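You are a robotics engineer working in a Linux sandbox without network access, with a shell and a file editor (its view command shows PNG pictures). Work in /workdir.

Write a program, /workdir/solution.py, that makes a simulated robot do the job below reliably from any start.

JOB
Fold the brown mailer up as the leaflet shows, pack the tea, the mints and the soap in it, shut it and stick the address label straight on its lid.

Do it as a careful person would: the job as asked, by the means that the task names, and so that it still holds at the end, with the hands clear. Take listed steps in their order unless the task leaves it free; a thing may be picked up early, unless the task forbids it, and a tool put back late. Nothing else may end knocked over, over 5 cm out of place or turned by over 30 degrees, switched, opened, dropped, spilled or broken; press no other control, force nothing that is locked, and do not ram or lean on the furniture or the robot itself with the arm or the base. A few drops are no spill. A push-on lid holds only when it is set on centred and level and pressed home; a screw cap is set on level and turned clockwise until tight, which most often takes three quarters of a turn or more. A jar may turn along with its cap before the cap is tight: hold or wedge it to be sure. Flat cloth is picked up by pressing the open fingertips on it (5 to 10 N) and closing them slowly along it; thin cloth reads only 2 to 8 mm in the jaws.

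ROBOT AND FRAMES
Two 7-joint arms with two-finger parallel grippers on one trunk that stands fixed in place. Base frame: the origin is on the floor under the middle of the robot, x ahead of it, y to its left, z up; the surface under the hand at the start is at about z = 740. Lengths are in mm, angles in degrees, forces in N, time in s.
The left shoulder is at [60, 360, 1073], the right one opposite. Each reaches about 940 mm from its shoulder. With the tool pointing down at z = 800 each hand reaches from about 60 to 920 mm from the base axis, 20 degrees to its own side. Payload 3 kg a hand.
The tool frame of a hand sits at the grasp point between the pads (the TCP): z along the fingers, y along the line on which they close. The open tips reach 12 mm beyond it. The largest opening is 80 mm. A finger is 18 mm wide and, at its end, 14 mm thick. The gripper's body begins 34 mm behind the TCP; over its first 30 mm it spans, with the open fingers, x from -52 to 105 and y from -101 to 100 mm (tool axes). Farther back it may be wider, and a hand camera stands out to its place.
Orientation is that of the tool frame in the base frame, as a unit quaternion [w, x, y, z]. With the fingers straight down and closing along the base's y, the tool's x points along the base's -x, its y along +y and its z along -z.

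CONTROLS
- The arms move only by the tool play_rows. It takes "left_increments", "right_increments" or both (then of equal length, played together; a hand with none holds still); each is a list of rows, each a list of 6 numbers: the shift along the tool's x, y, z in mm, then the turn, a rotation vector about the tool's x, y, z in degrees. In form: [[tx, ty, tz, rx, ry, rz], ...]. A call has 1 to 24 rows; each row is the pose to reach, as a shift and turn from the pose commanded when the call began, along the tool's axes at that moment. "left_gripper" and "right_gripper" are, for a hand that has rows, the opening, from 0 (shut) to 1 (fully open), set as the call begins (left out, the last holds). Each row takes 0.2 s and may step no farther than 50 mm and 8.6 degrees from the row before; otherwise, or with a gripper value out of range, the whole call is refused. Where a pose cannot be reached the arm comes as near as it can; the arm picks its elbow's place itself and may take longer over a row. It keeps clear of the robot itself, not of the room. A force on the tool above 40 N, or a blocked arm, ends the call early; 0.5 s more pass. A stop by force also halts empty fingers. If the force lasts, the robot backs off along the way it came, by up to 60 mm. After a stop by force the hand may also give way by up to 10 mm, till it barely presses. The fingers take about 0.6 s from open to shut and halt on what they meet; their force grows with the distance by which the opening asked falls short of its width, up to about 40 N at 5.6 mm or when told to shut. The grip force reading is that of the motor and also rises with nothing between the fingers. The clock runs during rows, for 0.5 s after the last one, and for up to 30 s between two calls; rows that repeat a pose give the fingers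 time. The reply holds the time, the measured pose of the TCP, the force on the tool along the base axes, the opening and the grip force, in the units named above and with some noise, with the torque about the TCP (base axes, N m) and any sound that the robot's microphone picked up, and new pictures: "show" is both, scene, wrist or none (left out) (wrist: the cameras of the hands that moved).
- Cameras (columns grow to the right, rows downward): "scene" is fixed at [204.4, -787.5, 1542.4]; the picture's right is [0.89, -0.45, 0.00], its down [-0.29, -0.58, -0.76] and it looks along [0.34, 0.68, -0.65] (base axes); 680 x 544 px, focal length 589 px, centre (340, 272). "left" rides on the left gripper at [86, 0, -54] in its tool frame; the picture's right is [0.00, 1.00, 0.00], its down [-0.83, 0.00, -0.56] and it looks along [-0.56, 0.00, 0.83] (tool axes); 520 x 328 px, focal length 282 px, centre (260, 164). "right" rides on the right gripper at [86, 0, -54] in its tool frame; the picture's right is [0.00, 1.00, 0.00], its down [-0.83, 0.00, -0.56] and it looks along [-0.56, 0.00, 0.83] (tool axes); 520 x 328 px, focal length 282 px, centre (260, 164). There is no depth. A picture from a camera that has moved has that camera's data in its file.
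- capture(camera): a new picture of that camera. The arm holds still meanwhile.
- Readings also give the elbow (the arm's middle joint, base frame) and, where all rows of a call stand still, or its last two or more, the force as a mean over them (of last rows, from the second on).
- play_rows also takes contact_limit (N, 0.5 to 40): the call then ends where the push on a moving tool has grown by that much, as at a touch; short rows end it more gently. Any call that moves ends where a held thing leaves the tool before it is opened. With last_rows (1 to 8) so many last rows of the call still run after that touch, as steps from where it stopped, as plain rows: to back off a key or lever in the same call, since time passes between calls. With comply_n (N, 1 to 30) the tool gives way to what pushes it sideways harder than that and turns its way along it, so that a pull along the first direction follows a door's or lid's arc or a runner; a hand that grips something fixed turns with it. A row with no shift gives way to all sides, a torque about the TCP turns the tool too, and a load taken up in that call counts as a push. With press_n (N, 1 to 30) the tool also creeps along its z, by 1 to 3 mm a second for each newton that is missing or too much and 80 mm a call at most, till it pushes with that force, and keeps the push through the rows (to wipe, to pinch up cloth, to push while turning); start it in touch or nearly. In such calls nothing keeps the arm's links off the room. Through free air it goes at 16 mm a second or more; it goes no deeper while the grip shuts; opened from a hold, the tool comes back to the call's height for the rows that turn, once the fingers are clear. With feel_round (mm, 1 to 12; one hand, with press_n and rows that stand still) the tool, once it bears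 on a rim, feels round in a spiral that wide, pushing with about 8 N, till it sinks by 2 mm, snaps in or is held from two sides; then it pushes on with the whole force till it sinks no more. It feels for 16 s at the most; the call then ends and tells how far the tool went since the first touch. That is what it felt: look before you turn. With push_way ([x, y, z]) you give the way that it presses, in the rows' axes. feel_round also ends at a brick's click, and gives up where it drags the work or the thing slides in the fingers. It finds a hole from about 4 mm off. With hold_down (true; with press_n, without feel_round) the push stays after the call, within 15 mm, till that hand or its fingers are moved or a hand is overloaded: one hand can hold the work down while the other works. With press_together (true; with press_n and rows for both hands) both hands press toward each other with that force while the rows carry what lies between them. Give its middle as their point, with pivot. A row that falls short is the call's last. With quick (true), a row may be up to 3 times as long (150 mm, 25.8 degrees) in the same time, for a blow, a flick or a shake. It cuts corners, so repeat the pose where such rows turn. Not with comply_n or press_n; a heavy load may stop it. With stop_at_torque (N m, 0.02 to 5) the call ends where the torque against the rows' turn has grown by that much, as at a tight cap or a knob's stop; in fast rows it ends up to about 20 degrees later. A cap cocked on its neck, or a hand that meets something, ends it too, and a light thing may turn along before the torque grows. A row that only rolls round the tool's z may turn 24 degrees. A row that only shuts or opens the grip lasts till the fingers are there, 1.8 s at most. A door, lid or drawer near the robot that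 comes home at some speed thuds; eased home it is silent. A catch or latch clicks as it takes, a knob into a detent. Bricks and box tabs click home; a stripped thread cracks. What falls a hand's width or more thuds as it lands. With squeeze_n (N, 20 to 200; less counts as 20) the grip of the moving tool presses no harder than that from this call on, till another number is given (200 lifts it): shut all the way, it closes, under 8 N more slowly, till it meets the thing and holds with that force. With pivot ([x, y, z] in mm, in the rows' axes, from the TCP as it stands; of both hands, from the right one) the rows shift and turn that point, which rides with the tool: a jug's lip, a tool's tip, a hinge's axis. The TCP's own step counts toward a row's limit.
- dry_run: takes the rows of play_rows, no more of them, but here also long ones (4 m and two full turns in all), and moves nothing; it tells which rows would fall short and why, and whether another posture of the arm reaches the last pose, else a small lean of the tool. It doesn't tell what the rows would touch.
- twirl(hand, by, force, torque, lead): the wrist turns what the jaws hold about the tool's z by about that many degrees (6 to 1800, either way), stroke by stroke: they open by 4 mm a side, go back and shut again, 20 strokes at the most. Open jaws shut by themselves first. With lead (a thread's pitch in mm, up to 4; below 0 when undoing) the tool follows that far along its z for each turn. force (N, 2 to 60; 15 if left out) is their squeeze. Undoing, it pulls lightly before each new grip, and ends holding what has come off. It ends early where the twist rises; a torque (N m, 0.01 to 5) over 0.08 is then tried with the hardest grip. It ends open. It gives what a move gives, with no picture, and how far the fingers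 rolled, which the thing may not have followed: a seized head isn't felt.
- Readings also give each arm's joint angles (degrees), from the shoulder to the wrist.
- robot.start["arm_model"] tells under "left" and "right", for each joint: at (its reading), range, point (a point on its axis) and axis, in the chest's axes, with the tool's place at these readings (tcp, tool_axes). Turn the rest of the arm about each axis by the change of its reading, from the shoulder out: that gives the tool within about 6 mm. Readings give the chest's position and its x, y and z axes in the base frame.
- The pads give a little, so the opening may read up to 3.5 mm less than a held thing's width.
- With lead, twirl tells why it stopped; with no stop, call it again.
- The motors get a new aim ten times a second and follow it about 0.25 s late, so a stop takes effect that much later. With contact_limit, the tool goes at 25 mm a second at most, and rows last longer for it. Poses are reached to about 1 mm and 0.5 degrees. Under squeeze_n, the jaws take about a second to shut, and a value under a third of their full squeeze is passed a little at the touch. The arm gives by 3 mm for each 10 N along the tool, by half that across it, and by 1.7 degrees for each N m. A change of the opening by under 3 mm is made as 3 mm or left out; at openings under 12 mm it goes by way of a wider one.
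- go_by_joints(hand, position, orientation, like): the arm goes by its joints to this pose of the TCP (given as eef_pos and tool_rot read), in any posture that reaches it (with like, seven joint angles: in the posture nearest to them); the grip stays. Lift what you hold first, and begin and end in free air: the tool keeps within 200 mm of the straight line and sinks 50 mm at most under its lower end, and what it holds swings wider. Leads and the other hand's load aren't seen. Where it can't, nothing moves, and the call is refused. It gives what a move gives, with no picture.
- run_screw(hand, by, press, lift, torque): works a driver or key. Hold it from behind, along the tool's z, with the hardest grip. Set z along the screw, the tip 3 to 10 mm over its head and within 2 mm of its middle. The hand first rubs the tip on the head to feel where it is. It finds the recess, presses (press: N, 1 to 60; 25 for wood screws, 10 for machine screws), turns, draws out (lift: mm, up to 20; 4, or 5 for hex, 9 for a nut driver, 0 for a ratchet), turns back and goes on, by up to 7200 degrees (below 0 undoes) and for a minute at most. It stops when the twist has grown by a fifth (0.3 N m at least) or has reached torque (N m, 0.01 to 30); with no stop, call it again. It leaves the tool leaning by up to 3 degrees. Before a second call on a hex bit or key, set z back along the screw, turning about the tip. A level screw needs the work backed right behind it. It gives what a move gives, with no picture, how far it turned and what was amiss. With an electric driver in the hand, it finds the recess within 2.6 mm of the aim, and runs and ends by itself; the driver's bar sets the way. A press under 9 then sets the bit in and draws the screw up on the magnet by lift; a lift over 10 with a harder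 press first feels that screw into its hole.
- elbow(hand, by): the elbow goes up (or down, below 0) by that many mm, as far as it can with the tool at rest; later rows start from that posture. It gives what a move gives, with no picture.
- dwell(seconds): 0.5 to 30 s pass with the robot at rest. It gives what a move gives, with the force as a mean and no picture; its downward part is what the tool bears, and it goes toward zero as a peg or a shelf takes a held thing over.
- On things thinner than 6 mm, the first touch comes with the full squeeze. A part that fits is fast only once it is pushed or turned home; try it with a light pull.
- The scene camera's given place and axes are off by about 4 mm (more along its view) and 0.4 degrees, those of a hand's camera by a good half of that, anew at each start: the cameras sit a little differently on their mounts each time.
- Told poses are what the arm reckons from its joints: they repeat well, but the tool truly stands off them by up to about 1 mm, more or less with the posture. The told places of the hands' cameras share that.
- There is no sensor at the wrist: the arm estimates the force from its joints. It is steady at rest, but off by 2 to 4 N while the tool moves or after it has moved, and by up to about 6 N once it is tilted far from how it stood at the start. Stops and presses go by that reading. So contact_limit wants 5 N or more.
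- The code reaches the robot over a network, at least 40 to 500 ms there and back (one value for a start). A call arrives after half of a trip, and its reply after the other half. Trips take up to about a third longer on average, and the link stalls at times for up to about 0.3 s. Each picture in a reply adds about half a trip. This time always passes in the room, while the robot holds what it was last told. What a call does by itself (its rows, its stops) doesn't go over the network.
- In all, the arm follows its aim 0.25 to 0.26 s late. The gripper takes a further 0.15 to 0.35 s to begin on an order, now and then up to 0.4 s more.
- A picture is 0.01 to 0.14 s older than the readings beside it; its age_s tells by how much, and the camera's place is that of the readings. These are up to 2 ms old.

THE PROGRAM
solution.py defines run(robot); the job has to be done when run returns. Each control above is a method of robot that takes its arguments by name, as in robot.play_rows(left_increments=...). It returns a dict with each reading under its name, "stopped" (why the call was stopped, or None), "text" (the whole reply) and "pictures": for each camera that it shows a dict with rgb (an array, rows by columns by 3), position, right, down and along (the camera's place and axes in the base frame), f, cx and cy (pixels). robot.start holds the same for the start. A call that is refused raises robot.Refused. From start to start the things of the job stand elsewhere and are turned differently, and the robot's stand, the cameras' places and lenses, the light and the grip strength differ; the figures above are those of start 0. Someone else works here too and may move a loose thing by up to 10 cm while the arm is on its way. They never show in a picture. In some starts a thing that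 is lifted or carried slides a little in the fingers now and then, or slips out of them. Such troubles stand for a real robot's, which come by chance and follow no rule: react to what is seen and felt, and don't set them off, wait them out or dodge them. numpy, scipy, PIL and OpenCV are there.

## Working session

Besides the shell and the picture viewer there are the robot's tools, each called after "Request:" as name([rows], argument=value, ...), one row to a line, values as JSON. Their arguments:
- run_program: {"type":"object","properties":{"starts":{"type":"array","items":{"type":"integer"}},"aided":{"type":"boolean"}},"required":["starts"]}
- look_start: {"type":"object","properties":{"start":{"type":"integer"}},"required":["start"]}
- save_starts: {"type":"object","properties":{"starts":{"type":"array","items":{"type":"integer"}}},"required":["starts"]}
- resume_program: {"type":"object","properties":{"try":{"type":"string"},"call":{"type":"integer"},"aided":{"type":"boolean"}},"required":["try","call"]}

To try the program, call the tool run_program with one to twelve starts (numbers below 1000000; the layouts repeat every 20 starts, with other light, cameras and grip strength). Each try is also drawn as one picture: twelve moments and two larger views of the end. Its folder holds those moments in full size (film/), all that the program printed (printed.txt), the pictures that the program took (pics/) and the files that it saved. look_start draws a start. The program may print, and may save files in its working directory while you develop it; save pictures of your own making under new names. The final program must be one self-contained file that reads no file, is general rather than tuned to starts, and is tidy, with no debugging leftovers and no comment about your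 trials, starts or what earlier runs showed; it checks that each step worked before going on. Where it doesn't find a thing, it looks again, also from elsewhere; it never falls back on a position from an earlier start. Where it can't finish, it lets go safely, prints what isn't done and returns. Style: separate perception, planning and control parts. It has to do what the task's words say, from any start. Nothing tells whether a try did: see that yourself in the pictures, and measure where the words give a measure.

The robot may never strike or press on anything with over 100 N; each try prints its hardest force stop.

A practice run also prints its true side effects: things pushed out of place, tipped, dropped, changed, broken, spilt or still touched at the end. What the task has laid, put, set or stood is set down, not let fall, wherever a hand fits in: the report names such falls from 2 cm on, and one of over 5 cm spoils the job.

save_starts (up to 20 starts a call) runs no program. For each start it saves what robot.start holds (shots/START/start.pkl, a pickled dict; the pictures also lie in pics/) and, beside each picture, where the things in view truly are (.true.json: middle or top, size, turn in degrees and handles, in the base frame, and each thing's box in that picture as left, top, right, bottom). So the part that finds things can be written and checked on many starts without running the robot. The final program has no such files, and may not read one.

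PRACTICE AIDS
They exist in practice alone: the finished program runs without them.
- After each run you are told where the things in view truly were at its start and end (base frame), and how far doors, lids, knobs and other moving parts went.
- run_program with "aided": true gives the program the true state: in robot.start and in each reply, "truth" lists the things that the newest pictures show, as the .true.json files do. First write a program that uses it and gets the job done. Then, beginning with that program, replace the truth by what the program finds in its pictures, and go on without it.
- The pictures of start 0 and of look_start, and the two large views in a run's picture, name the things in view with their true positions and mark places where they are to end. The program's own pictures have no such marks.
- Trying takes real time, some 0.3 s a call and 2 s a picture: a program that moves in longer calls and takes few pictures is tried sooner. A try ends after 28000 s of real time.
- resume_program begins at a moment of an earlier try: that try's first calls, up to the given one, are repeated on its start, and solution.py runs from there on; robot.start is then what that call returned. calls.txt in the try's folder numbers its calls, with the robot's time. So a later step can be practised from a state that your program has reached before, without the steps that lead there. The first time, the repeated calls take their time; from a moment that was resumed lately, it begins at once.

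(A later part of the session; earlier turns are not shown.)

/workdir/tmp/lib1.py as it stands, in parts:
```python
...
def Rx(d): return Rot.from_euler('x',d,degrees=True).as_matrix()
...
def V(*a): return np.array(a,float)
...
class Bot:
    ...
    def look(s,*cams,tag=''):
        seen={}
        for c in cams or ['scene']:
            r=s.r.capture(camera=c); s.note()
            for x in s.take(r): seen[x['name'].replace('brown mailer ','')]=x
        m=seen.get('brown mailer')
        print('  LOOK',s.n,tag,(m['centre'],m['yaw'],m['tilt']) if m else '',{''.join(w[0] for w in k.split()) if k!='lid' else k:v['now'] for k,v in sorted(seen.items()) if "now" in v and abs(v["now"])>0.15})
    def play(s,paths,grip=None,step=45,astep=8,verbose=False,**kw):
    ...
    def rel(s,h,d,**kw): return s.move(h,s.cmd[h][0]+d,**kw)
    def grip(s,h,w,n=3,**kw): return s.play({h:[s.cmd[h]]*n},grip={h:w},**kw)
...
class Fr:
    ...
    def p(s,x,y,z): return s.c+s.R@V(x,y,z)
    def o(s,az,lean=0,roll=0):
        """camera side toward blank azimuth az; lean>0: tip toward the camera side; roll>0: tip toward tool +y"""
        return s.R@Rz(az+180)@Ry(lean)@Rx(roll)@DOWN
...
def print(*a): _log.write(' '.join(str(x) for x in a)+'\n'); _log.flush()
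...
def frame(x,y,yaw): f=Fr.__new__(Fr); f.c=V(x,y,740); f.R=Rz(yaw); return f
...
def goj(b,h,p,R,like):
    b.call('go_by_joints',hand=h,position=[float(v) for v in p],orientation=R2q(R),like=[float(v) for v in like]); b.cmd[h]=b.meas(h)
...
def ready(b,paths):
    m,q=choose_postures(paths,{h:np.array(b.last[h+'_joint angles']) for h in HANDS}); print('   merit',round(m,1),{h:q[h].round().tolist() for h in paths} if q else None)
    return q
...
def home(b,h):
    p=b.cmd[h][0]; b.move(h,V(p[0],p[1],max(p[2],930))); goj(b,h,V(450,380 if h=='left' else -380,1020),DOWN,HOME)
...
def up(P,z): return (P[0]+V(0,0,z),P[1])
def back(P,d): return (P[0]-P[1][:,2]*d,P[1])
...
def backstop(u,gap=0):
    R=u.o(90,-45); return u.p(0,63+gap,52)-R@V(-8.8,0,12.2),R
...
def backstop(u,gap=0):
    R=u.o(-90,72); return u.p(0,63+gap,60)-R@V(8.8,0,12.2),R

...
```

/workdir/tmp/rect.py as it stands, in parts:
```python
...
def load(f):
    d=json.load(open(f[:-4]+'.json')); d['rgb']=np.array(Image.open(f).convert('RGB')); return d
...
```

```bash
cd /workdir
ls runs/059*/film runs/059*/pics | head -60; ls tmp/*.png | head -50; python - <<'E'
import json,glob
for s in (9,0,3):
    T={}
    for f in glob.glob(f'/workdir/shots/{s}/pics/*.true.json'):
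        d=json.load(open(f)); d=d['things'] if isinstance(d,dict) else d
        for t in d: T[t['name']]=t
    for k in T:
        if 'label' in k or 'leaflet' in k: print(s,T[k])
E
```

```text
runs/059_start9/film:
00_438s.png
01_462s.png
02_476s.png
03_481s.png
04_483s.png
05_486s.png
06_498s.png
07_500s.png
08_503s.png
09_506s.png
10_508s.png
11_508s.png

runs/059_start9/pics:
326_scene.json
326_scene.png
328_scene.json
328_scene.png
330_scene.json
330_scene.png
333_scene.json
333_scene.png
337_scene.json
337_scene.png
339_scene.json
339_scene.png
341_scene.json
341_scene.png
343_scene.json
343_scene.png
345_scene.json
345_scene.png
347_scene.json
347_scene.png
tmp/a.png
tmp/b.png
tmp/sc0.png
tmp/sc12.png
tmp/sc18.png
tmp/sc6.png
9 {'name': 'address label', 'centre': [539.0, -387.0, 815.0], 'size': [62.0, 85.0, 0.0], 'yaw': -125.0, 'tilt': 0, 'foot_top_z': [814.0, 816.0]}
9 {'name': 'label feeder', 'centre': [573.0, -411.0, 777.0], 'size': [120.0, 118.0, 75.0], 'yaw': -125.0, 'tilt': 0, 'foot_top_z': [740.0, 815.0]}
0 {'name': 'address label', 'centre': [738.0, -449.0, 815.0], 'size': [62.0, 85.0, 0.0], 'yaw': -69.0, 'tilt': 0, 'foot_top_z': [814.0, 816.0]}
3 {'name': 'address label', 'centre': [615.0, -275.0, 815.0], 'size': [62.0, 85.0, 0.0], 'yaw': -91.0, 'tilt': 0, 'foot_top_z': [814.0, 816.0]}
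```

View /workdir/runs/059_start9/film.png

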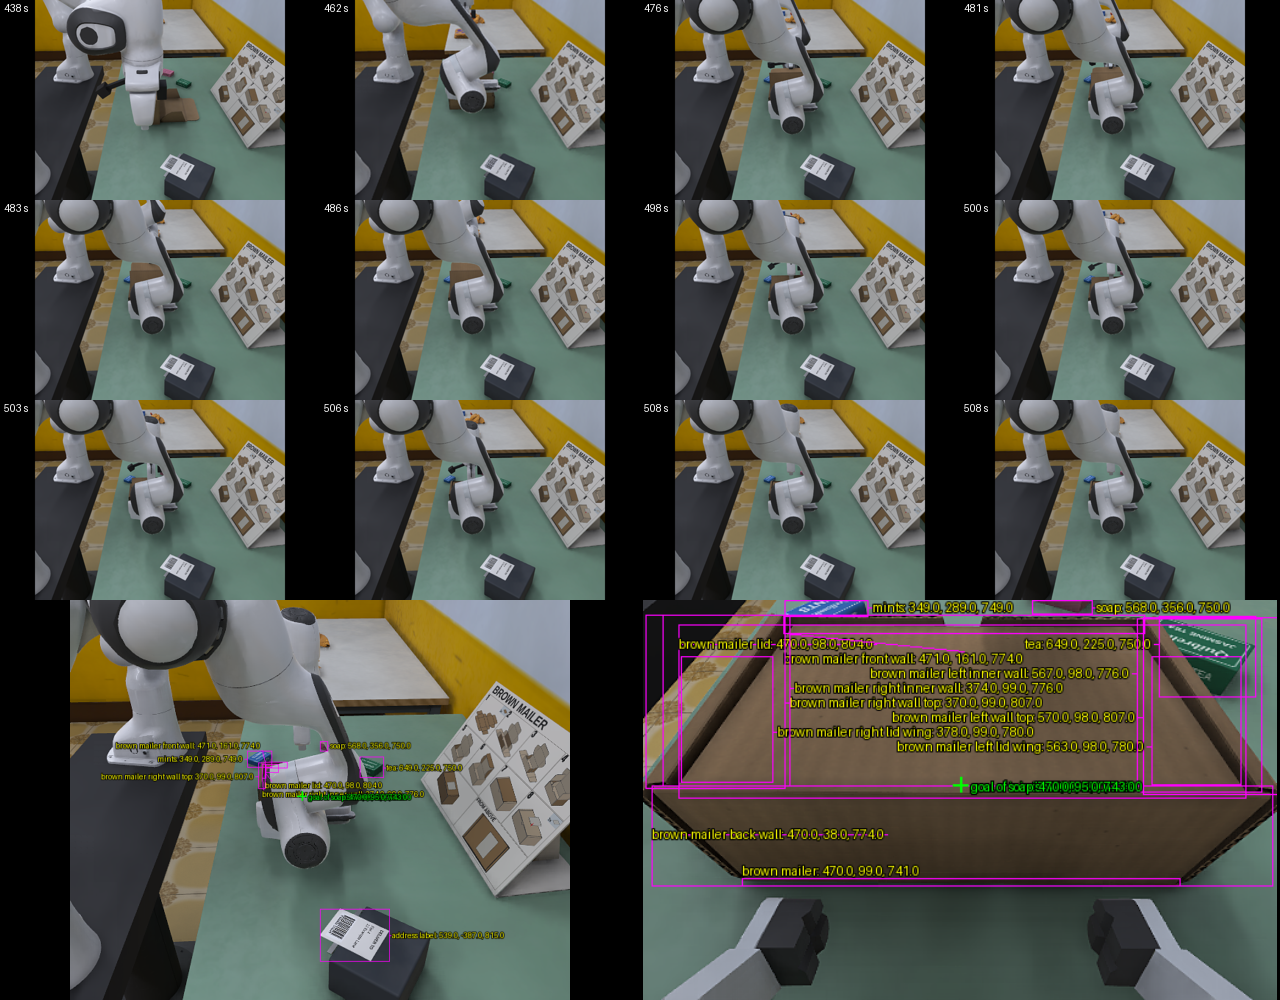

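```bash
cd /workdir && ./mk 059 302 <<'E'
def run(robot):
    b=Bot(robot); b.play({'right':[back(b.cmd['right'],30),up(back(b.cmd['right'],30),120)]}); home(b,'left'); home(b,'right'); b.look()
    L=frame(539,-387,-125)
    for P in((L.p(0,-100,130),L.o(-90,-20)),(L.p(0,-90,110),L.o(-90,-50)),(L.p(70,-30,110),L.o(0,-50)),(V(760,-120,900),frame(0,0,-90).o(-90,-30))):
        q=ready(b,{'right':[up(P,60),P]}); goj(b,'right',*up(P,60),q['right']); b.play({'right':[P]}); b.look('right'); b.play({'right':[up(P,60)]})
E
python dev/fake.py 9; cat log.txt | grep merit
```

```text
calls 324 flagged 1
[call 318] gap (15.1, 'tip', 'feeder') low (68.4, 'cam', 'right') short 0.0 {'r': [-19, 9, -4, 150, 85, 49, -152]}
   merit 10.0 {'right': [12.0, -15.0, -9.0, 162.0, -43.0, 21.0, 77.0]}
   merit 13.4 {'right': [112.0, 56.0, -70.0, 154.0, 119.0, 2.0, -29.0]}
   merit 19.1 {'right': [-19.0, -2.0, -4.0, 153.0, 77.0, 50.0, -142.0]}
   merit 22.2 {'right': [20.0, 30.0, -1.0, 102.0, -25.0, 21.0, 40.0]}
```

Request:
resume_program(try="059_start9", call=302, aided=true)

```text
start 9: the program ran to its end; ended at 542 s after 22 calls; force stops 0; side effects: none; picture: runs/060_start9/film.png
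truly, at the start (base frame, mm): brown mailer middle [424.0, -83.0, 741.0], turned -100.0 degrees; tea middle [649.0, 225.0, 750.0], turned 138.0 degrees; brown mailer inside top [428.0, -83.0, 743.0], turned -100.0 degrees; mints middle [349.0, 289.0, 749.0], turned -126.0 degrees; soap middle [568.0, 356.0, 750.0], turned -34.0 degrees; address label middle [539.0, -387.0, 815.0], turned -125.0 degrees; brown mailer left inner wall middle [460.0, 121.0, 741.0], turned to 0.0 degrees (shut 90.0, open 0.0); brown mailer left wall top middle [453.0, 87.0, 741.0], turned to 0.0 degrees (shut 90.0, open 0.0); brown mailer left outer wall middle [447.0, 51.0, 741.0], turned to 0.0 degrees (shut 90.0, open 0.0); brown mailer left back ear middle [537.0, 27.0, 741.0], turned to 0.0 degrees (shut 90.0, open 0.0); brown mailer right lid wing middle [588.0, -229.0, 741.0], turned to 0.0 degrees (shut 90.0, open 0.0); brown mailer left front ear middle [354.0, 59.0, 741.0], turned to -0.0 degrees (shut 90.0, open 0.0); brown mailer lid middle [607.0, -115.0, 741.0], turned to -0.0 degrees (shut 90.0, open 0.0); brown mailer tuck flap middle [695.0, -130.0, 741.0], turned to -0.0 degrees (shut 90.0, open 0.0); label feeder middle [573.0, -411.0, 777.0], turned -125.0 degrees; brown mailer right back ear middle [493.0, -224.0, 741.0], turned to 0.0 degrees (shut 90.0, open 0.0)
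truly, at the end (base frame, mm): tea middle [649.0, 225.0, 750.0], turned 138.0 degrees; mints middle [349.0, 289.0, 749.0], turned -126.0 degrees; soap middle [568.0, 356.0, 750.0], turned -34.0 degrees; address label middle [539.0, -387.0, 815.0], turned -125.0 degrees; leaflet middle [897.0, -42.0, 873.0], turned -85.0 degrees; brown mailer left wall top middle [570.0, 98.0, 807.0], turned to 79.9 degrees (shut 90.0, open 0.0); brown mailer front wall middle [471.0, 161.0, 774.0], turned to 89.2 degrees (shut 90.0, open 0.0); brown mailer tuck flap middle [471.0, 158.0, 773.0], turned to 88.6 degrees (shut 90.0, open 0.0); brown mailer left outer wall middle [574.0, 98.0, 774.0], turned to 89.7 degrees (shut 90.0, open 0.0); brown mailer left lid wing middle [563.0, 98.0, 780.0], turned to 89.1 degrees (shut 90.0, open 0.0); brown mailer left inner wall middle [567.0, 98.0, 776.0], turned to 99.3 degrees (shut 90.0, open 0.0); brown mailer lid middle [470.0, 98.0, 804.0], turned to 91.0 degrees (shut 90.0, open 0.0); brown mailer right wall top middle [370.0, 99.0, 807.0], turned to 80.2 degrees (shut 90.0, open 0.0); brown mailer back wall middle [470.0, 38.0, 774.0], turned to 91.2 degrees (shut 90.0, open 0.0); brown mailer right inner wall middle [374.0, 99.0, 776.0], turned to 99.1 degrees (shut 90.0, open 0.0); brown mailer right outer wall middle [367.0, 99.0, 774.0], turned to 89.7 degrees (shut 90.0, open 0.0)
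truly, parts that move: brown mailer left inner wall turns from 90 (shut) to 0 (open) degrees: 0 at the start, 0 to 99.3 on the way, 99.3 at the end; brown mailer left wall top turns from 90 (shut) to 0 (open) degrees: 0 at the start, 0 to 79.9 on the way, 79.9 at the end; brown mailer left outer wall turns from 90 (shut) to 0 (open) degrees: 0 at the start, 0 to 89.7 on the way, 89.7 at the end; brown mailer left back ear turns from 90 (shut) to 0 (open) degrees: 0 at the start, 0 to 0 on the way, 0 at the end; brown mailer right lid wing turns from 90 (shut) to 0 (open) degrees: 0 at the start, 0 to 0 on the way, 0 at the end; brown mailer left front ear turns from 90 (shut) to 0 (open) degrees: -0 at the start, -0 to -0 on the way, -0 at the end; brown mailer lid turns from 90 (shut) to 0 (open) degrees: -0 at the start, -0 to 91 on the way, 91 at the end; brown mailer tuck flap turns from 90 (shut) to 0 (open) degrees: -0 at the start, -0 to 108.7 on the way, 88.6 at the end
```

```bash
cd /workdir && ./lg 060; python - <<'E'
import cv2,glob,numpy as np
F=sorted(glob.glob('/workdir/runs/060*/pics/*_right.png')); print(F)
I=[cv2.resize(cv2.imread(f)[::-1,::-1],None,fx=1.4,fy=1.4,interpolation=cv2.INTER_CUBIC) for f in F[-4:]]
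cv2.imwrite('/workdir/tmp/a.png',np.vstack([np.hstack(I[:2]),np.hstack(I[2:])]))
E
```

```text
  LOOK 308   {'bw': 91.2, 'llw': 89.1, 'lid': 91.0, 'tf': 88.6}
   merit 10.0 {'right': [12.0, -15.0, -9.0, 162.0, -43.0, 21.0, 77.0]}
  LOOK 311   {'bw': 91.2, 'llw': 89.1, 'lid': 91.0, 'tf': 88.6}
   merit 13.4 {'right': [112.0, 56.0, -70.0, 154.0, 119.0, 2.0, -29.0]}
  LOOK 315   {'bw': 91.2, 'llw': 89.1, 'lid': 91.0, 'tf': 88.6}
   merit 19.1 {'right': [-19.0, -2.0, -4.0, 153.0, 77.0, 50.0, -142.0]}
  LOOK 319  ([470.0, 99.0, 741.0], 180.0, 0) {'bw': 91.2, 'fw': 89.2, 'llw': 89.1, 'lid': 91.0, 'tf': 88.6}
   merit 22.2 {'right': [20.0, 30.0, -1.0, 102.0, -25.0, 21.0, 40.0]}
  LOOK 323   {'bw': 91.2, 'llw': 89.1, 'lid': 91.0, 'tf': 88.6}
['/workdir/runs/060_start9/pics/359_right.png', '/workdir/runs/060_start9/pics/363_right.png', '/workdir/runs/060_start9/pics/367_right.png', '/workdir/runs/060_start9/pics/371_right.png']
```

View /workdir/tmp/a.png

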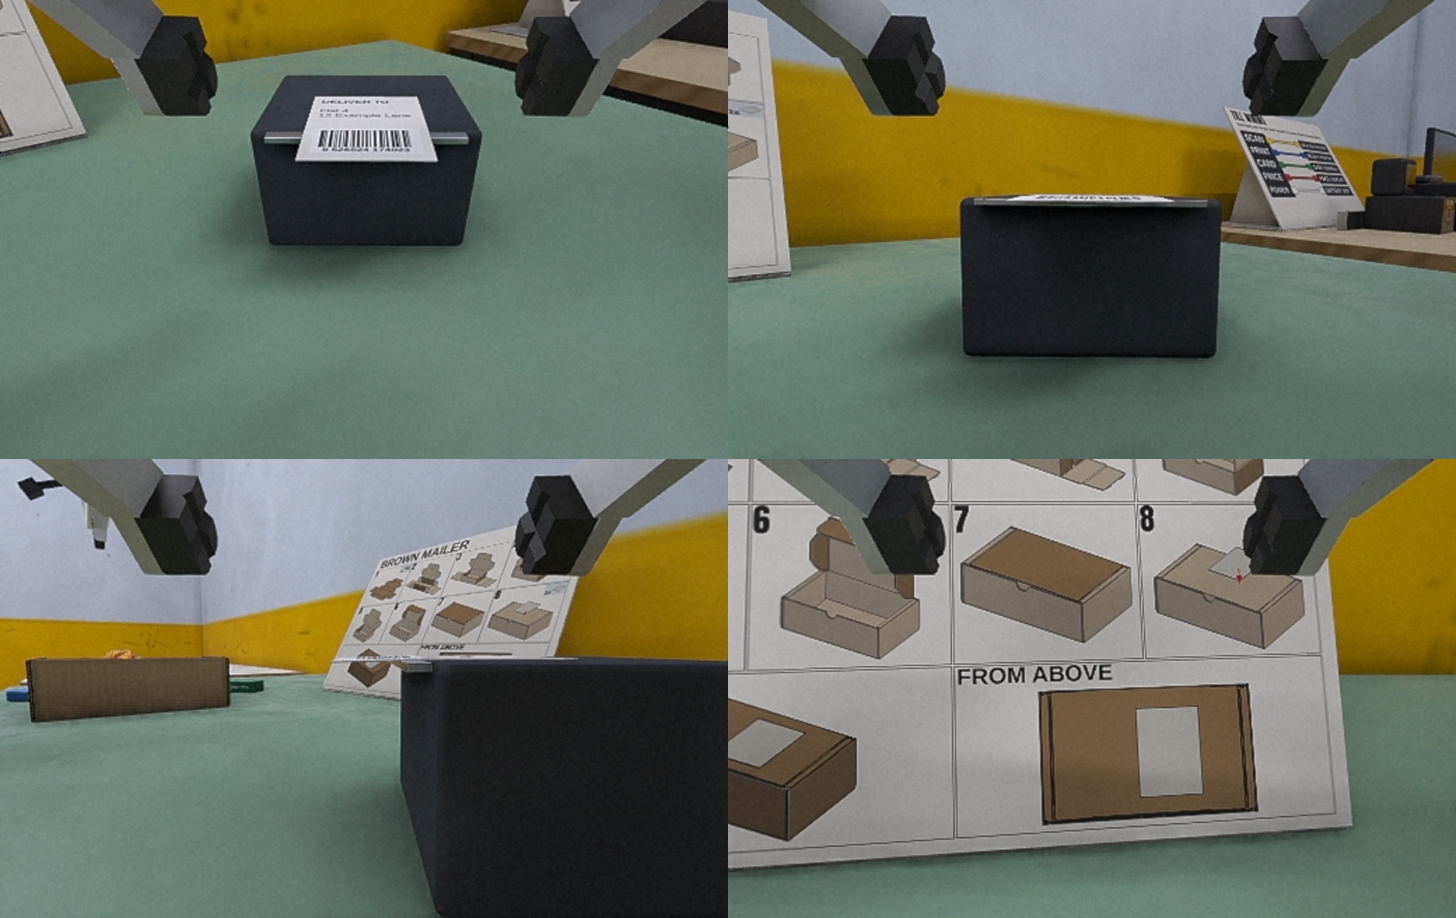

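```bash
cd /workdir && cat >> tmp/lib1.py <<'E'
def labpose(L,y,z,t,x=0,az=180):
    """hand pointing along +y of frame L, t degrees down; the middle between the pad tips at (x,y,z)"""
    R=L.R@Rx(90-t)@L.R.T@L.o(az); return L.p(x,y,z)-R@V(0,0,12.2),R
def lab(b): t=b.T.get('address label'); return t and (t['centre'],t['yaw'],t['tilt'],t['size'],t['foot_top_z'])
E
./mk 060 308 <<'E'
def run(robot):
    b=Bot(robot); L=frame(539,-387,-125); w='right'; t=35; P=lambda y,z:labpose(L,y,z,t)
    q=ready(b,{w:[P(-75,150),P(-60,77),P(-29,77),P(-10,150)]}); goj(b,w,*P(-75,150),q[w]); b.play({w:[P(-60,77)]},grip={w:30}); b.play({w:[P(-29,77)]},step=8); b.look(w,'scene'); print(lab(b))
    b.grip(w,0,n=5,verbose=True); b.look(w,'scene'); print(lab(b))
    b.play({w:[P(-26,90),P(-20,105)]},step=5,verbose=True); b.look(w,'scene'); print(lab(b))
    b.play({w:[P(-10,125),P(-10,170)]},step=5,verbose=True); b.look(w,'scene'); print(lab(b))
E
python dev/fake.py 9; cat log.txt | grep merit
```

```text
calls 322 flagged 5
[call 314] gap (5.2, 'tip', 'feeder') low (25.7, 'body', 'right') short 0.0 {'r': [10, 14, -2, 151, -127, 44, -105]}
[call 317] gap (8.9, 'tip', 'feeder') low (30.0, 'body', 'right') short 0.0 {'r': [9, 9, -3, 151, -126, 41, -109]}
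[call 311] gap (10.1, 'tip', 'feeder') low (25.7, 'body', 'right') short 0.0 {'r': [10, 14, -2, 151, -127, 44, -105]}
[call 320] gap (22.2, 'tip', 'feeder') low (57.7, 'body', 'right') short 0.0 {'r': [8, -2, -4, 152, -119, 36, -122]}
   merit 11.9 {'right': [12.0, -5.0, 0.0, 160.0, -114.0, 41.0, -117.0]}
```

Request:
resume_program(try="060_start9", call=308, aided=true)

```text
start 9: the program ran to its end; ended at 531 s after 14 calls; force stops 0; side effects: wo label is still touched; picture: runs/061_start9/film.png
truly, at the start (base frame, mm): brown mailer middle [424.0, -83.0, 741.0], turned -100.0 degrees; tea middle [649.0, 225.0, 750.0], turned 138.0 degrees; brown mailer inside top [428.0, -83.0, 743.0], turned -100.0 degrees; mints middle [349.0, 289.0, 749.0], turned -126.0 degrees; soap middle [568.0, 356.0, 750.0], turned -34.0 degrees; address label middle [539.0, -387.0, 815.0], turned -125.0 degrees; brown mailer left inner wall middle [460.0, 121.0, 741.0], turned to 0.0 degrees (shut 90.0, open 0.0); brown mailer left wall top middle [453.0, 87.0, 741.0], turned to 0.0 degrees (shut 90.0, open 0.0); brown mailer left outer wall middle [447.0, 51.0, 741.0], turned to 0.0 degrees (shut 90.0, open 0.0); brown mailer left back ear middle [537.0, 27.0, 741.0], turned to 0.0 degrees (shut 90.0, open 0.0); brown mailer right lid wing middle [588.0, -229.0, 741.0], turned to 0.0 degrees (shut 90.0, open 0.0); brown mailer left front ear middle [354.0, 59.0, 741.0], turned to -0.0 degrees (shut 90.0, open 0.0); brown mailer lid middle [607.0, -115.0, 741.0], turned to -0.0 degrees (shut 90.0, open 0.0); brown mailer tuck flap middle [695.0, -130.0, 741.0], turned to -0.0 degrees (shut 90.0, open 0.0); label feeder middle [573.0, -411.0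, 777.0], turned -125.0 degrees; brown mailer right back ear middle [493.0, -224.0, 741.0], turned to 0.0 degrees (shut 90.0, open 0.0)
truly, at the end (base frame, mm): tea middle [649.0, 225.0, 750.0], turned 138.0 degrees; soap middle [568.0, 356.0, 750.0], turned -34.0 degrees; address label middle [550.0, -395.0, 888.0], turned -125.0 degrees; label feeder middle [573.0, -411.0, 777.0], turned -125.0 degrees; brown mailer front wall middle [471.0, 161.0, 774.0], turned to 89.2 degrees (shut 90.0, open 0.0); brown mailer tuck flap middle [471.0, 158.0, 773.0], turned to 88.6 degrees (shut 90.0, open 0.0); brown mailer lid middle [470.0, 98.0, 804.0], turned to 91.0 degrees (shut 90.0, open 0.0); brown mailer left wall top middle [570.0, 98.0, 807.0], turned to 79.9 degrees (shut 90.0, open 0.0); brown mailer left inner wall middle [567.0, 98.0, 776.0], turned to 99.3 degrees (shut 90.0, open 0.0); brown mailer left outer wall middle [574.0, 98.0, 774.0], turned to 89.7 degrees (shut 90.0, open 0.0); brown mailer back wall middle [470.0, 38.0, 774.0], turned to 91.2 degrees (shut 90.0, open 0.0)
truly, parts that move: brown mailer left inner wall turns from 90 (shut) to 0 (open) degrees: 0 at the start, 0 to 99.3 on the way, 99.3 at the end; brown mailer left wall top turns from 90 (shut) to 0 (open) degrees: 0 at the start, 0 to 79.9 on the way, 79.9 at the end; brown mailer left outer wall turns from 90 (shut) to 0 (open) degrees: 0 at the start, 0 to 89.7 on the way, 89.7 at the end; brown mailer left back ear turns from 90 (shut) to 0 (open) degrees: 0 at the start, 0 to 0 on the way, 0 at the end; brown mailer right lid wing turns from 90 (shut) to 0 (open) degrees: 0 at the start, 0 to 89.3 on the way, 89.3 at the end; brown mailer left front ear turns from 90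 (shut) to 0 (open) degrees: -0 at the start, -0 to -0 on the way, -0 at the end; brown mailer lid turns from 90 (shut) to 0 (open) degrees: -0 at the start, -0 to 91 on the way, 91 at the end; brown mailer tuck flap turns from 90 (shut) to 0 (open) degrees: -0 at the start, -0 to 88.6 on the way, 88.6 at the end
```

```bash
cd /workdir && ./lg 061; cat > mont <<'E'
#!/usr/bin/env python
import cv2,glob,numpy as np,sys
# mont RUN PATTERN COLS SCALE [LAST] [rot] [x0,y0,x1,y1]
a=sys.argv; F=sorted(glob.glob(f'/workdir/runs/{a[1]}*/pics/*{a[2]}.png'),key=lambda f:int(f.split('/')[-1].split('_')[0])); n=int(a[3]); s=float(a[4])
if len(a)>5: F=eval('F['+a[5]+']') if ':' in a[5] else [F[int(i)] for i in a[5].split(',')]
I=[]
for f in F:
    i=cv2.imread(f)
    if len(a)>7: x0,y0,x1,y1=map(int,a[7].split(',')); i=i[y0:y1,x0:x1]
    if len(a)>6: i=np.ascontiguousarray(np.rot90(i,int(a[6])))
    i=cv2.resize(i,None,fx=s,fy=s,interpolation=cv2.INTER_CUBIC); cv2.putText(i,f.split('/')[-1][:-4],(3,14),0,.45,(0,255,255)); I.append(i)
H=max(i.shape[0] for i in I); W=max(i.shape[1] for i in I); I=[np.pad(i,((0,H-i.shape[0]),(0,W-i.shape[1]),(0,0))) for i in I]
I+=[I[0]*0]*(-len(I)%n); cv2.imwrite('/workdir/tmp/a.png',np.vstack([np.hstack(I[k:k+n]) for k in range(0,len(I),n)]))
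E
chmod +x mont; ./mont 061 right 4 1 -4: 1
```

```text
   merit 11.9 {'right': [12.0, -5.0, 0.0, 160.0, -114.0, 41.0, -117.0]}
  LOOK 313   {'bw': 91.2, 'fw': 89.2, 'lid': 91.0, 'tf': 88.6}
([539.0, -387.0, 815.0], -125.0, 0, [62.0, 85.0, 0.0], [814.0, 816.0])
   #314 right p=[ 506.2 -364.6  829.9] err=[-0.9  0.   5.9] rerr=[-0.1 -0.6 -0.2] F=[-8.2, 1.0, 13.4] w=1.0 g=30.9
  LOOK 316   {'bw': 91.2, 'fw': 89.2, 'lid': 91.0, 'tf': 88.6}
([541.0, -388.0, 822.0], -125.0, 0, [62.0, 85.0, 0.0], [815.0, 828.0])
   #317 right p=[ 514.3 -370.9  851.6] err=[-0.1 -1.1 -0.4] rerr=[ 0.4  0.2 -0.3] F=[0.4, 0.1, -3.6] w=0.3 g=30.9
  LOOK 319   {'bw': 91.2, 'fw': 89.2, 'lid': 91.0, 'tf': 88.6}
([547.0, -393.0, 833.0], -125.0, 23, [62.0, 85.0, 0.0], [815.0, 850.0])
   #320 right p=[ 522.3 -376.3  916.6] err=[-0.3 -0.8 -0.4] rerr=[ 0.4  0.2 -0.3] F=[0.0, -1.8, -1.7] w=0.3 g=31.2
  LOOK 322   {'bw': 91.2, 'fw': 89.2, 'lid': 91.0, 'tf': 88.6}
([550.0, -395.0, 888.0], -125.0, 41, [62.0, 85.0, 0.0], [861.0, 916.0])
```

View /workdir/tmp/a.png

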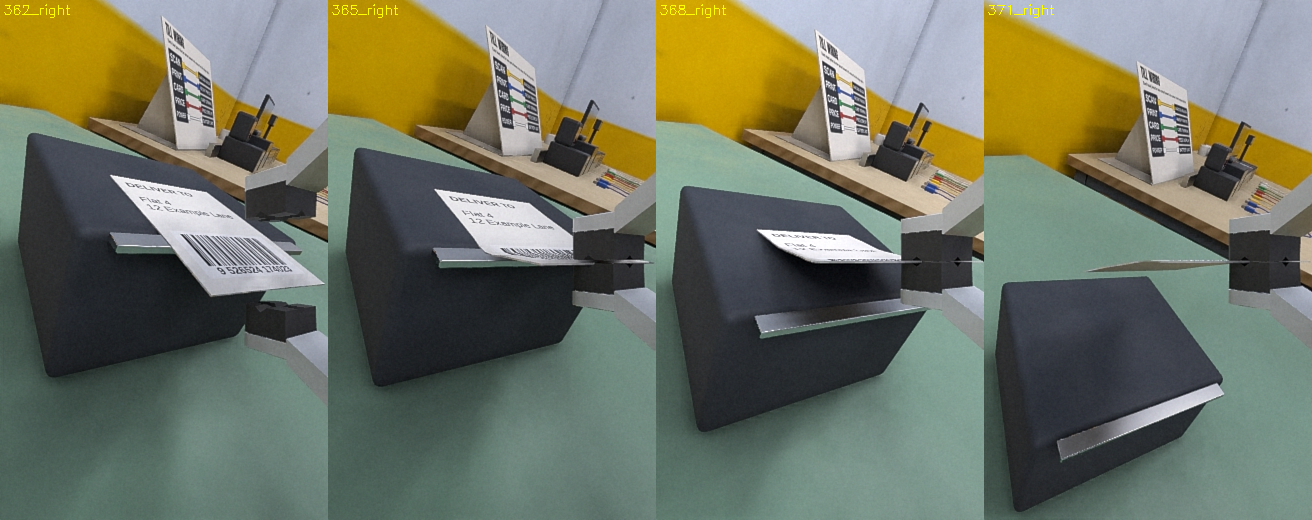

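```bash
cd /workdir
./mk 061 322 <<'E'
def run(robot):
    b=Bot(robot); L=frame(451,97.5,0); w='right'; t=35; P=lambda y,z:labpose(L,y,z,t)
    lay=[P(42.5-math.sqrt((74.8-(49-d)/30)**2-d*d),66.5+d) for d in(49,44,38,32,26,20)]
    RH=L.o(90,-20); H=lambda y,z:(L.p(0,y,z)-RH@V(8.8,0,12.2),RH)
    q=ready(b,{w:[P(-14,190)]+lay,'left':[H(60,200),H(20,66)]})
    b.play({w:[P(-14,190),P(-14,125)]}); b.look(w); print(lab(b))
    b.play({w:lay},step=4,verbose=True); b.look(w); print(lab(b))
    goj(b,'left',*H(60,200),q['left']); b.play({'left':[H(20,90),H(20,72)]},grip={'left':25}); b.play({'left':[H(20,63)]},step=1.5,verbose=True); b.look(w,'left'); print(lab(b))
    b.grip(w,12,n=5,verbose=True); b.look(w); print(lab(b))
    p,R=b.cmd[w]
    for d in(4,8,14,25): b.play({w:[(p+V(0,-d,0),R)]},step=2,verbose=True); b.look(w); print(lab(b))
E
python dev/fake.py 9; cat log.txt | grep merit
```

```text
calls 341 flagged 9
[call 329] gap (-5.7, 'lamp', 'tip') low (79.1, 'shank', 'left') short 0.0 {'l': [-40, 36, 56, 146, -49, 13, -34]}
[call 328] gap (-4.4, 'lamp', 'shank') low (88.1, 'shank', 'left') short 0.0 {'l': [-43, 36, 58, 146, -47, 14, -34]}
[call 340] gap (27.6, 'lamp', 'shank') low (35.2, 'body', 'right') short 0.0 {'r': [155, -68, -123, 110, -164, -13, -192]}
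[call 338] gap (24.1, 'lamp', 'shank') low (35.2, 'body', 'right') short 0.0 {'r': [156, -68, -123, 109, -164, -13, -191]}
   merit 8.9 {'right': [-19.0, 27.0, 66.0, 131.0, 87.0, 17.0, -46.0], 'left': [-82.0, 42.0, 99.0, 150.0, -39.0, 37.0, -41.0]}
```

```bash
cd /workdir && ./mk 061 322 <<'E'
def run(robot):
    b=Bot(robot); L=frame(451,97.5,0); w='right'; t=35; P=lambda y,z:labpose(L,y,z,t)
    lay=[P(42.5-math.sqrt((74.8-(49-d)/30)**2-d*d),66.5+d) for d in(49,44,38,32,26,20)]
    RH=L.o(90,-20); H=lambda y,z:(L.p(0,y,z)-RH@V(8.8,0,12.2),RH)
    q=ready(b,{w:[P(-14,210)]+lay,'left':[H(60,200),H(20,66)]})
    b.rel(w,V(0,0,50)); goj(b,w,*P(-14,210),q[w]); b.play({w:[P(-14,125)]}); b.look(w); print(lab(b))
    b.play({w:lay},step=4,verbose=True); b.look(w); print(lab(b))
    goj(b,'left',*H(60,200),q['left']); b.play({'left':[H(20,90),H(20,72)]},grip={'left':25}); b.play({'left':[H(20,63)]},step=1.5,verbose=True); b.look(w,'left'); print(lab(b))
    b.grip(w,12,n=5,verbose=True); b.look(w); print(lab(b))
    p,R=b.cmd[w]
    for d in(4,8,14,25): b.play({w:[(p+V(0,-d,0),R)]},step=2,verbose=True); b.look(w); print(lab(b))
E
python dev/fake.py 9; cat log.txt | grep merit
```

```text
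calls 343 flagged 6
[call 331] gap (-5.7, 'lamp', 'tip') low (79.1, 'shank', 'left') short 0.0 {'l': [-40, 36, 56, 146, -49, 13, -34]}
[call 330] gap (-4.4, 'lamp', 'shank') low (88.1, 'shank', 'left') short 0.0 {'l': [-43, 36, 58, 146, -47, 14, -34]}
[call 334] gap (13.7, 'lamp', 'body') low (35.2, 'body', 'right') short 0.0 {'r': [-25, 65, 72, 124, 91, -7, -77]}
[call 336] gap (17.5, 'lamp', 'body') low (35.2, 'body', 'right') short 0.0 {'r': [-25, 64, 72, 125, 90, -7, -76]}
   merit 10.8 {'right': [-28.0, 34.0, 78.0, 132.0, 76.0, 9.0, -38.0], 'left': [-82.0, 42.0, 99.0, 150.0, -39.0, 37.0, -41.0]}
```

Request:
resume_program(try="061_start9", call=322, aided=true)

```text
start 9: the program ran to its end; ended at 558 s after 21 calls; force stops 0; side effects: wo label is still touched; picture: runs/062_start9/film.png
truly, at the start (base frame, mm): brown mailer middle [424.0, -83.0, 741.0], turned -100.0 degrees; tea middle [649.0, 225.0, 750.0], turned 138.0 degrees; brown mailer inside top [428.0, -83.0, 743.0], turned -100.0 degrees; mints middle [349.0, 289.0, 749.0], turned -126.0 degrees; soap middle [568.0, 356.0, 750.0], turned -34.0 degrees; address label middle [539.0, -387.0, 815.0], turned -125.0 degrees; brown mailer left inner wall middle [460.0, 121.0, 741.0], turned to 0.0 degrees (shut 90.0, open 0.0); brown mailer left wall top middle [453.0, 87.0, 741.0], turned to 0.0 degrees (shut 90.0, open 0.0); brown mailer left outer wall middle [447.0, 51.0, 741.0], turned to 0.0 degrees (shut 90.0, open 0.0); brown mailer left back ear middle [537.0, 27.0, 741.0], turned to 0.0 degrees (shut 90.0, open 0.0); brown mailer right lid wing middle [588.0, -229.0, 741.0], turned to 0.0 degrees (shut 90.0, open 0.0); brown mailer left front ear middle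 [354.0, 59.0, 741.0], turned to -0.0 degrees (shut 90.0, open 0.0); brown mailer lid middle [607.0, -115.0, 741.0], turned to -0.0 degrees (shut 90.0, open 0.0); brown mailer tuck flap middle [695.0, -130.0, 741.0], turned to -0.0 degrees (shut 90.0, open 0.0); label feeder middle [573.0, -411.0, 777.0], turned -125.0 degrees; brown mailer right back ear middle [493.0, -224.0, 741.0], turned to 0.0 degrees (shut 90.0, open 0.0)
truly, at the end (base frame, mm): brown mailer middle [470.0, 98.0, 741.0], turned 180.0 degrees; tea middle [649.0, 225.0, 750.0], turned 138.0 degrees; soap middle [568.0, 356.0, 750.0], turned -34.0 degrees; address label middle [451.0, 97.0, 809.0], turned -1.0 degrees; brown mailer lid middle [470.0, 98.0, 804.0], turned to 91.4 degrees (shut 90.0, open 0.0); brown mailer back wall middle [470.0, 37.0, 774.0], turned to 90.9 degrees (shut 90.0, open 0.0); brown mailer tuck flap middle [471.0, 157.0, 773.0], turned to 88.2 degrees (shut 90.0, open 0.0); brown mailer front wall middle [471.0, 160.0, 774.0], turned to 89.3 degrees (shut 90.0, open 0.0); brown mailer right wall top middle [370.0, 99.0, 807.0], turned to 80.2 degrees (shut 90.0, open 0.0); brown mailer right lid wing middle [378.0, 98.0, 780.0], turned to 89.3 degrees (shut 90.0, open 0.0); brown mailer right inner wall middle [374.0, 99.0, 776.0], turned to 99.1 degrees (shut 90.0, open 0.0); brown mailer right outer wall middle [367.0, 99.0, 774.0], turned to 89.7 degrees (shut 90.0, open 0.0); brown mailer left wall top middle [570.0, 98.0, 807.0], turned to 79.9 degrees (shut 90.0, open 0.0); brown mailer left inner wall middle [567.0, 98.0, 776.0], turned to 99.3 degrees (shut 90.0, open 0.0); brown mailer left outer wall middle [574.0, 98.0, 774.0], turned to 89.7 degrees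 (shut 90.0, open 0.0); leaflet middle [897.0, -42.0, 873.0], turned -85.0 degrees
truly, parts that move: brown mailer left inner wall turns from 90 (shut) to 0 (open) degrees: 0 at the start, 0 to 99.3 on the way, 99.3 at the end; brown mailer left wall top turns from 90 (shut) to 0 (open) degrees: 0 at the start, 0 to 79.9 on the way, 79.9 at the end; brown mailer left outer wall turns from 90 (shut) to 0 (open) degrees: 0 at the start, 0 to 89.7 on the way, 89.7 at the end; brown mailer left back ear turns from 90 (shut) to 0 (open) degrees: 0 at the start, 0 to 0 on the way, 0 at the end; brown mailer right lid wing turns from 90 (shut) to 0 (open) degrees: 0 at the start, 0 to 89.3 on the way, 89.3 at the end; brown mailer left front ear turns from 90 (shut) to 0 (open) degrees: -0 at the start, -0 to -0 on the way, -0 at the end; brown mailer lid turns from 90 (shut) to 0 (open) degrees: -0 at the start, -0 to 91.4 on the way, 91.4 at the end; brown mailer tuck flap turns from 90 (shut) to 0 (open) degrees: -0 at the start, -0 to 88.6 on the way, 88.2 at the end
```

```bash
cd /workdir && ./lg 062 | grep -v LOOK; ./mont 062 right 4 0.9 -8: 3
```

```text
   merit 10.8 {'right': [-28.0, 34.0, 78.0, 132.0, 76.0, 9.0, -38.0], 'left': [-82.0, 42.0, 99.0, 150.0, -39.0, 37.0, -41.0]}
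([451.0, 110.0, 844.0], -1.0, 38, [62.0, 85.0, 0.0], [818.0, 870.0])
   #327 right p=[450.7  58.7 833.5] err=[-0.3 -0.2  0. ] rerr=[ 0.3  0.1 -0.4] F=[-0.9, -1.4, -1.3] w=0.3 g=30.9
([451.0, 101.0, 818.0], -1.0, 17, [62.0, 85.0, 0.0], [804.0, 832.0])
   #331 left p=[449.9 112.8 820. ] err=[-1.1 -0.6  2.5] rerr=[-0.4  0.   0. ] F=[-1.4, -0.1, 10.5] w=24.8 g=0.0
([451.0, 100.0, 818.0], -1.0, 21, [62.0, 85.0, 0.0], [804.0, 832.0])
   #334 right p=[450.4  58.5 833.8] err=[-0.6 -0.4  0.3] rerr=[ 0.3  0.1 -0.4] F=[-0.7, -0.4, 0.2] w=12.3 g=0.1
([451.0, 99.0, 816.0], -1.0, 17, [62.0, 85.0, 0.0], [804.0, 827.0])
   #336 right p=[450.8  55.1 833.8] err=[-0.2  0.2  0.3] rerr=[ 0.3  0.1 -0.4] F=[-1.7, 0.8, -1.2] w=12.3 g=0.1
([451.0, 99.0, 815.0], -1.0, 16, [62.0, 85.0, 0.0], [804.0, 825.0])
   #338 right p=[450.5  50.9 834.2] err=[-0.5 -0.   0.7] rerr=[ 0.3  0.1 -0.4] F=[-2.3, 0.7, -1.0] w=12.3 g=0.1
([451.0, 98.0, 814.0], -1.0, 14, [62.0, 85.0, 0.0], [804.0, 823.0])
   #340 right p=[450.7  44.6 834.3] err=[-0.3 -0.3  0.8] rerr=[ 0.3  0.1 -0.4] F=[-1.7, 0.8, -1.1] w=12.3 g=0.0
([451.0, 97.0, 809.0], -1.0, 9, [62.0, 85.0, 0.0], [804.0, 814.0])
   #342 right p=[450.4  34.4 833.6] err=[-0.6  0.5  0.1] rerr=[ 0.3  0.1 -0.4] F=[-1.3, -0.2, -1.3] w=12.3 g=0.1
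([451.0, 97.0, 809.0], -1.0, 9, [62.0, 85.0, 0.0], [804.0, 813.0])
```

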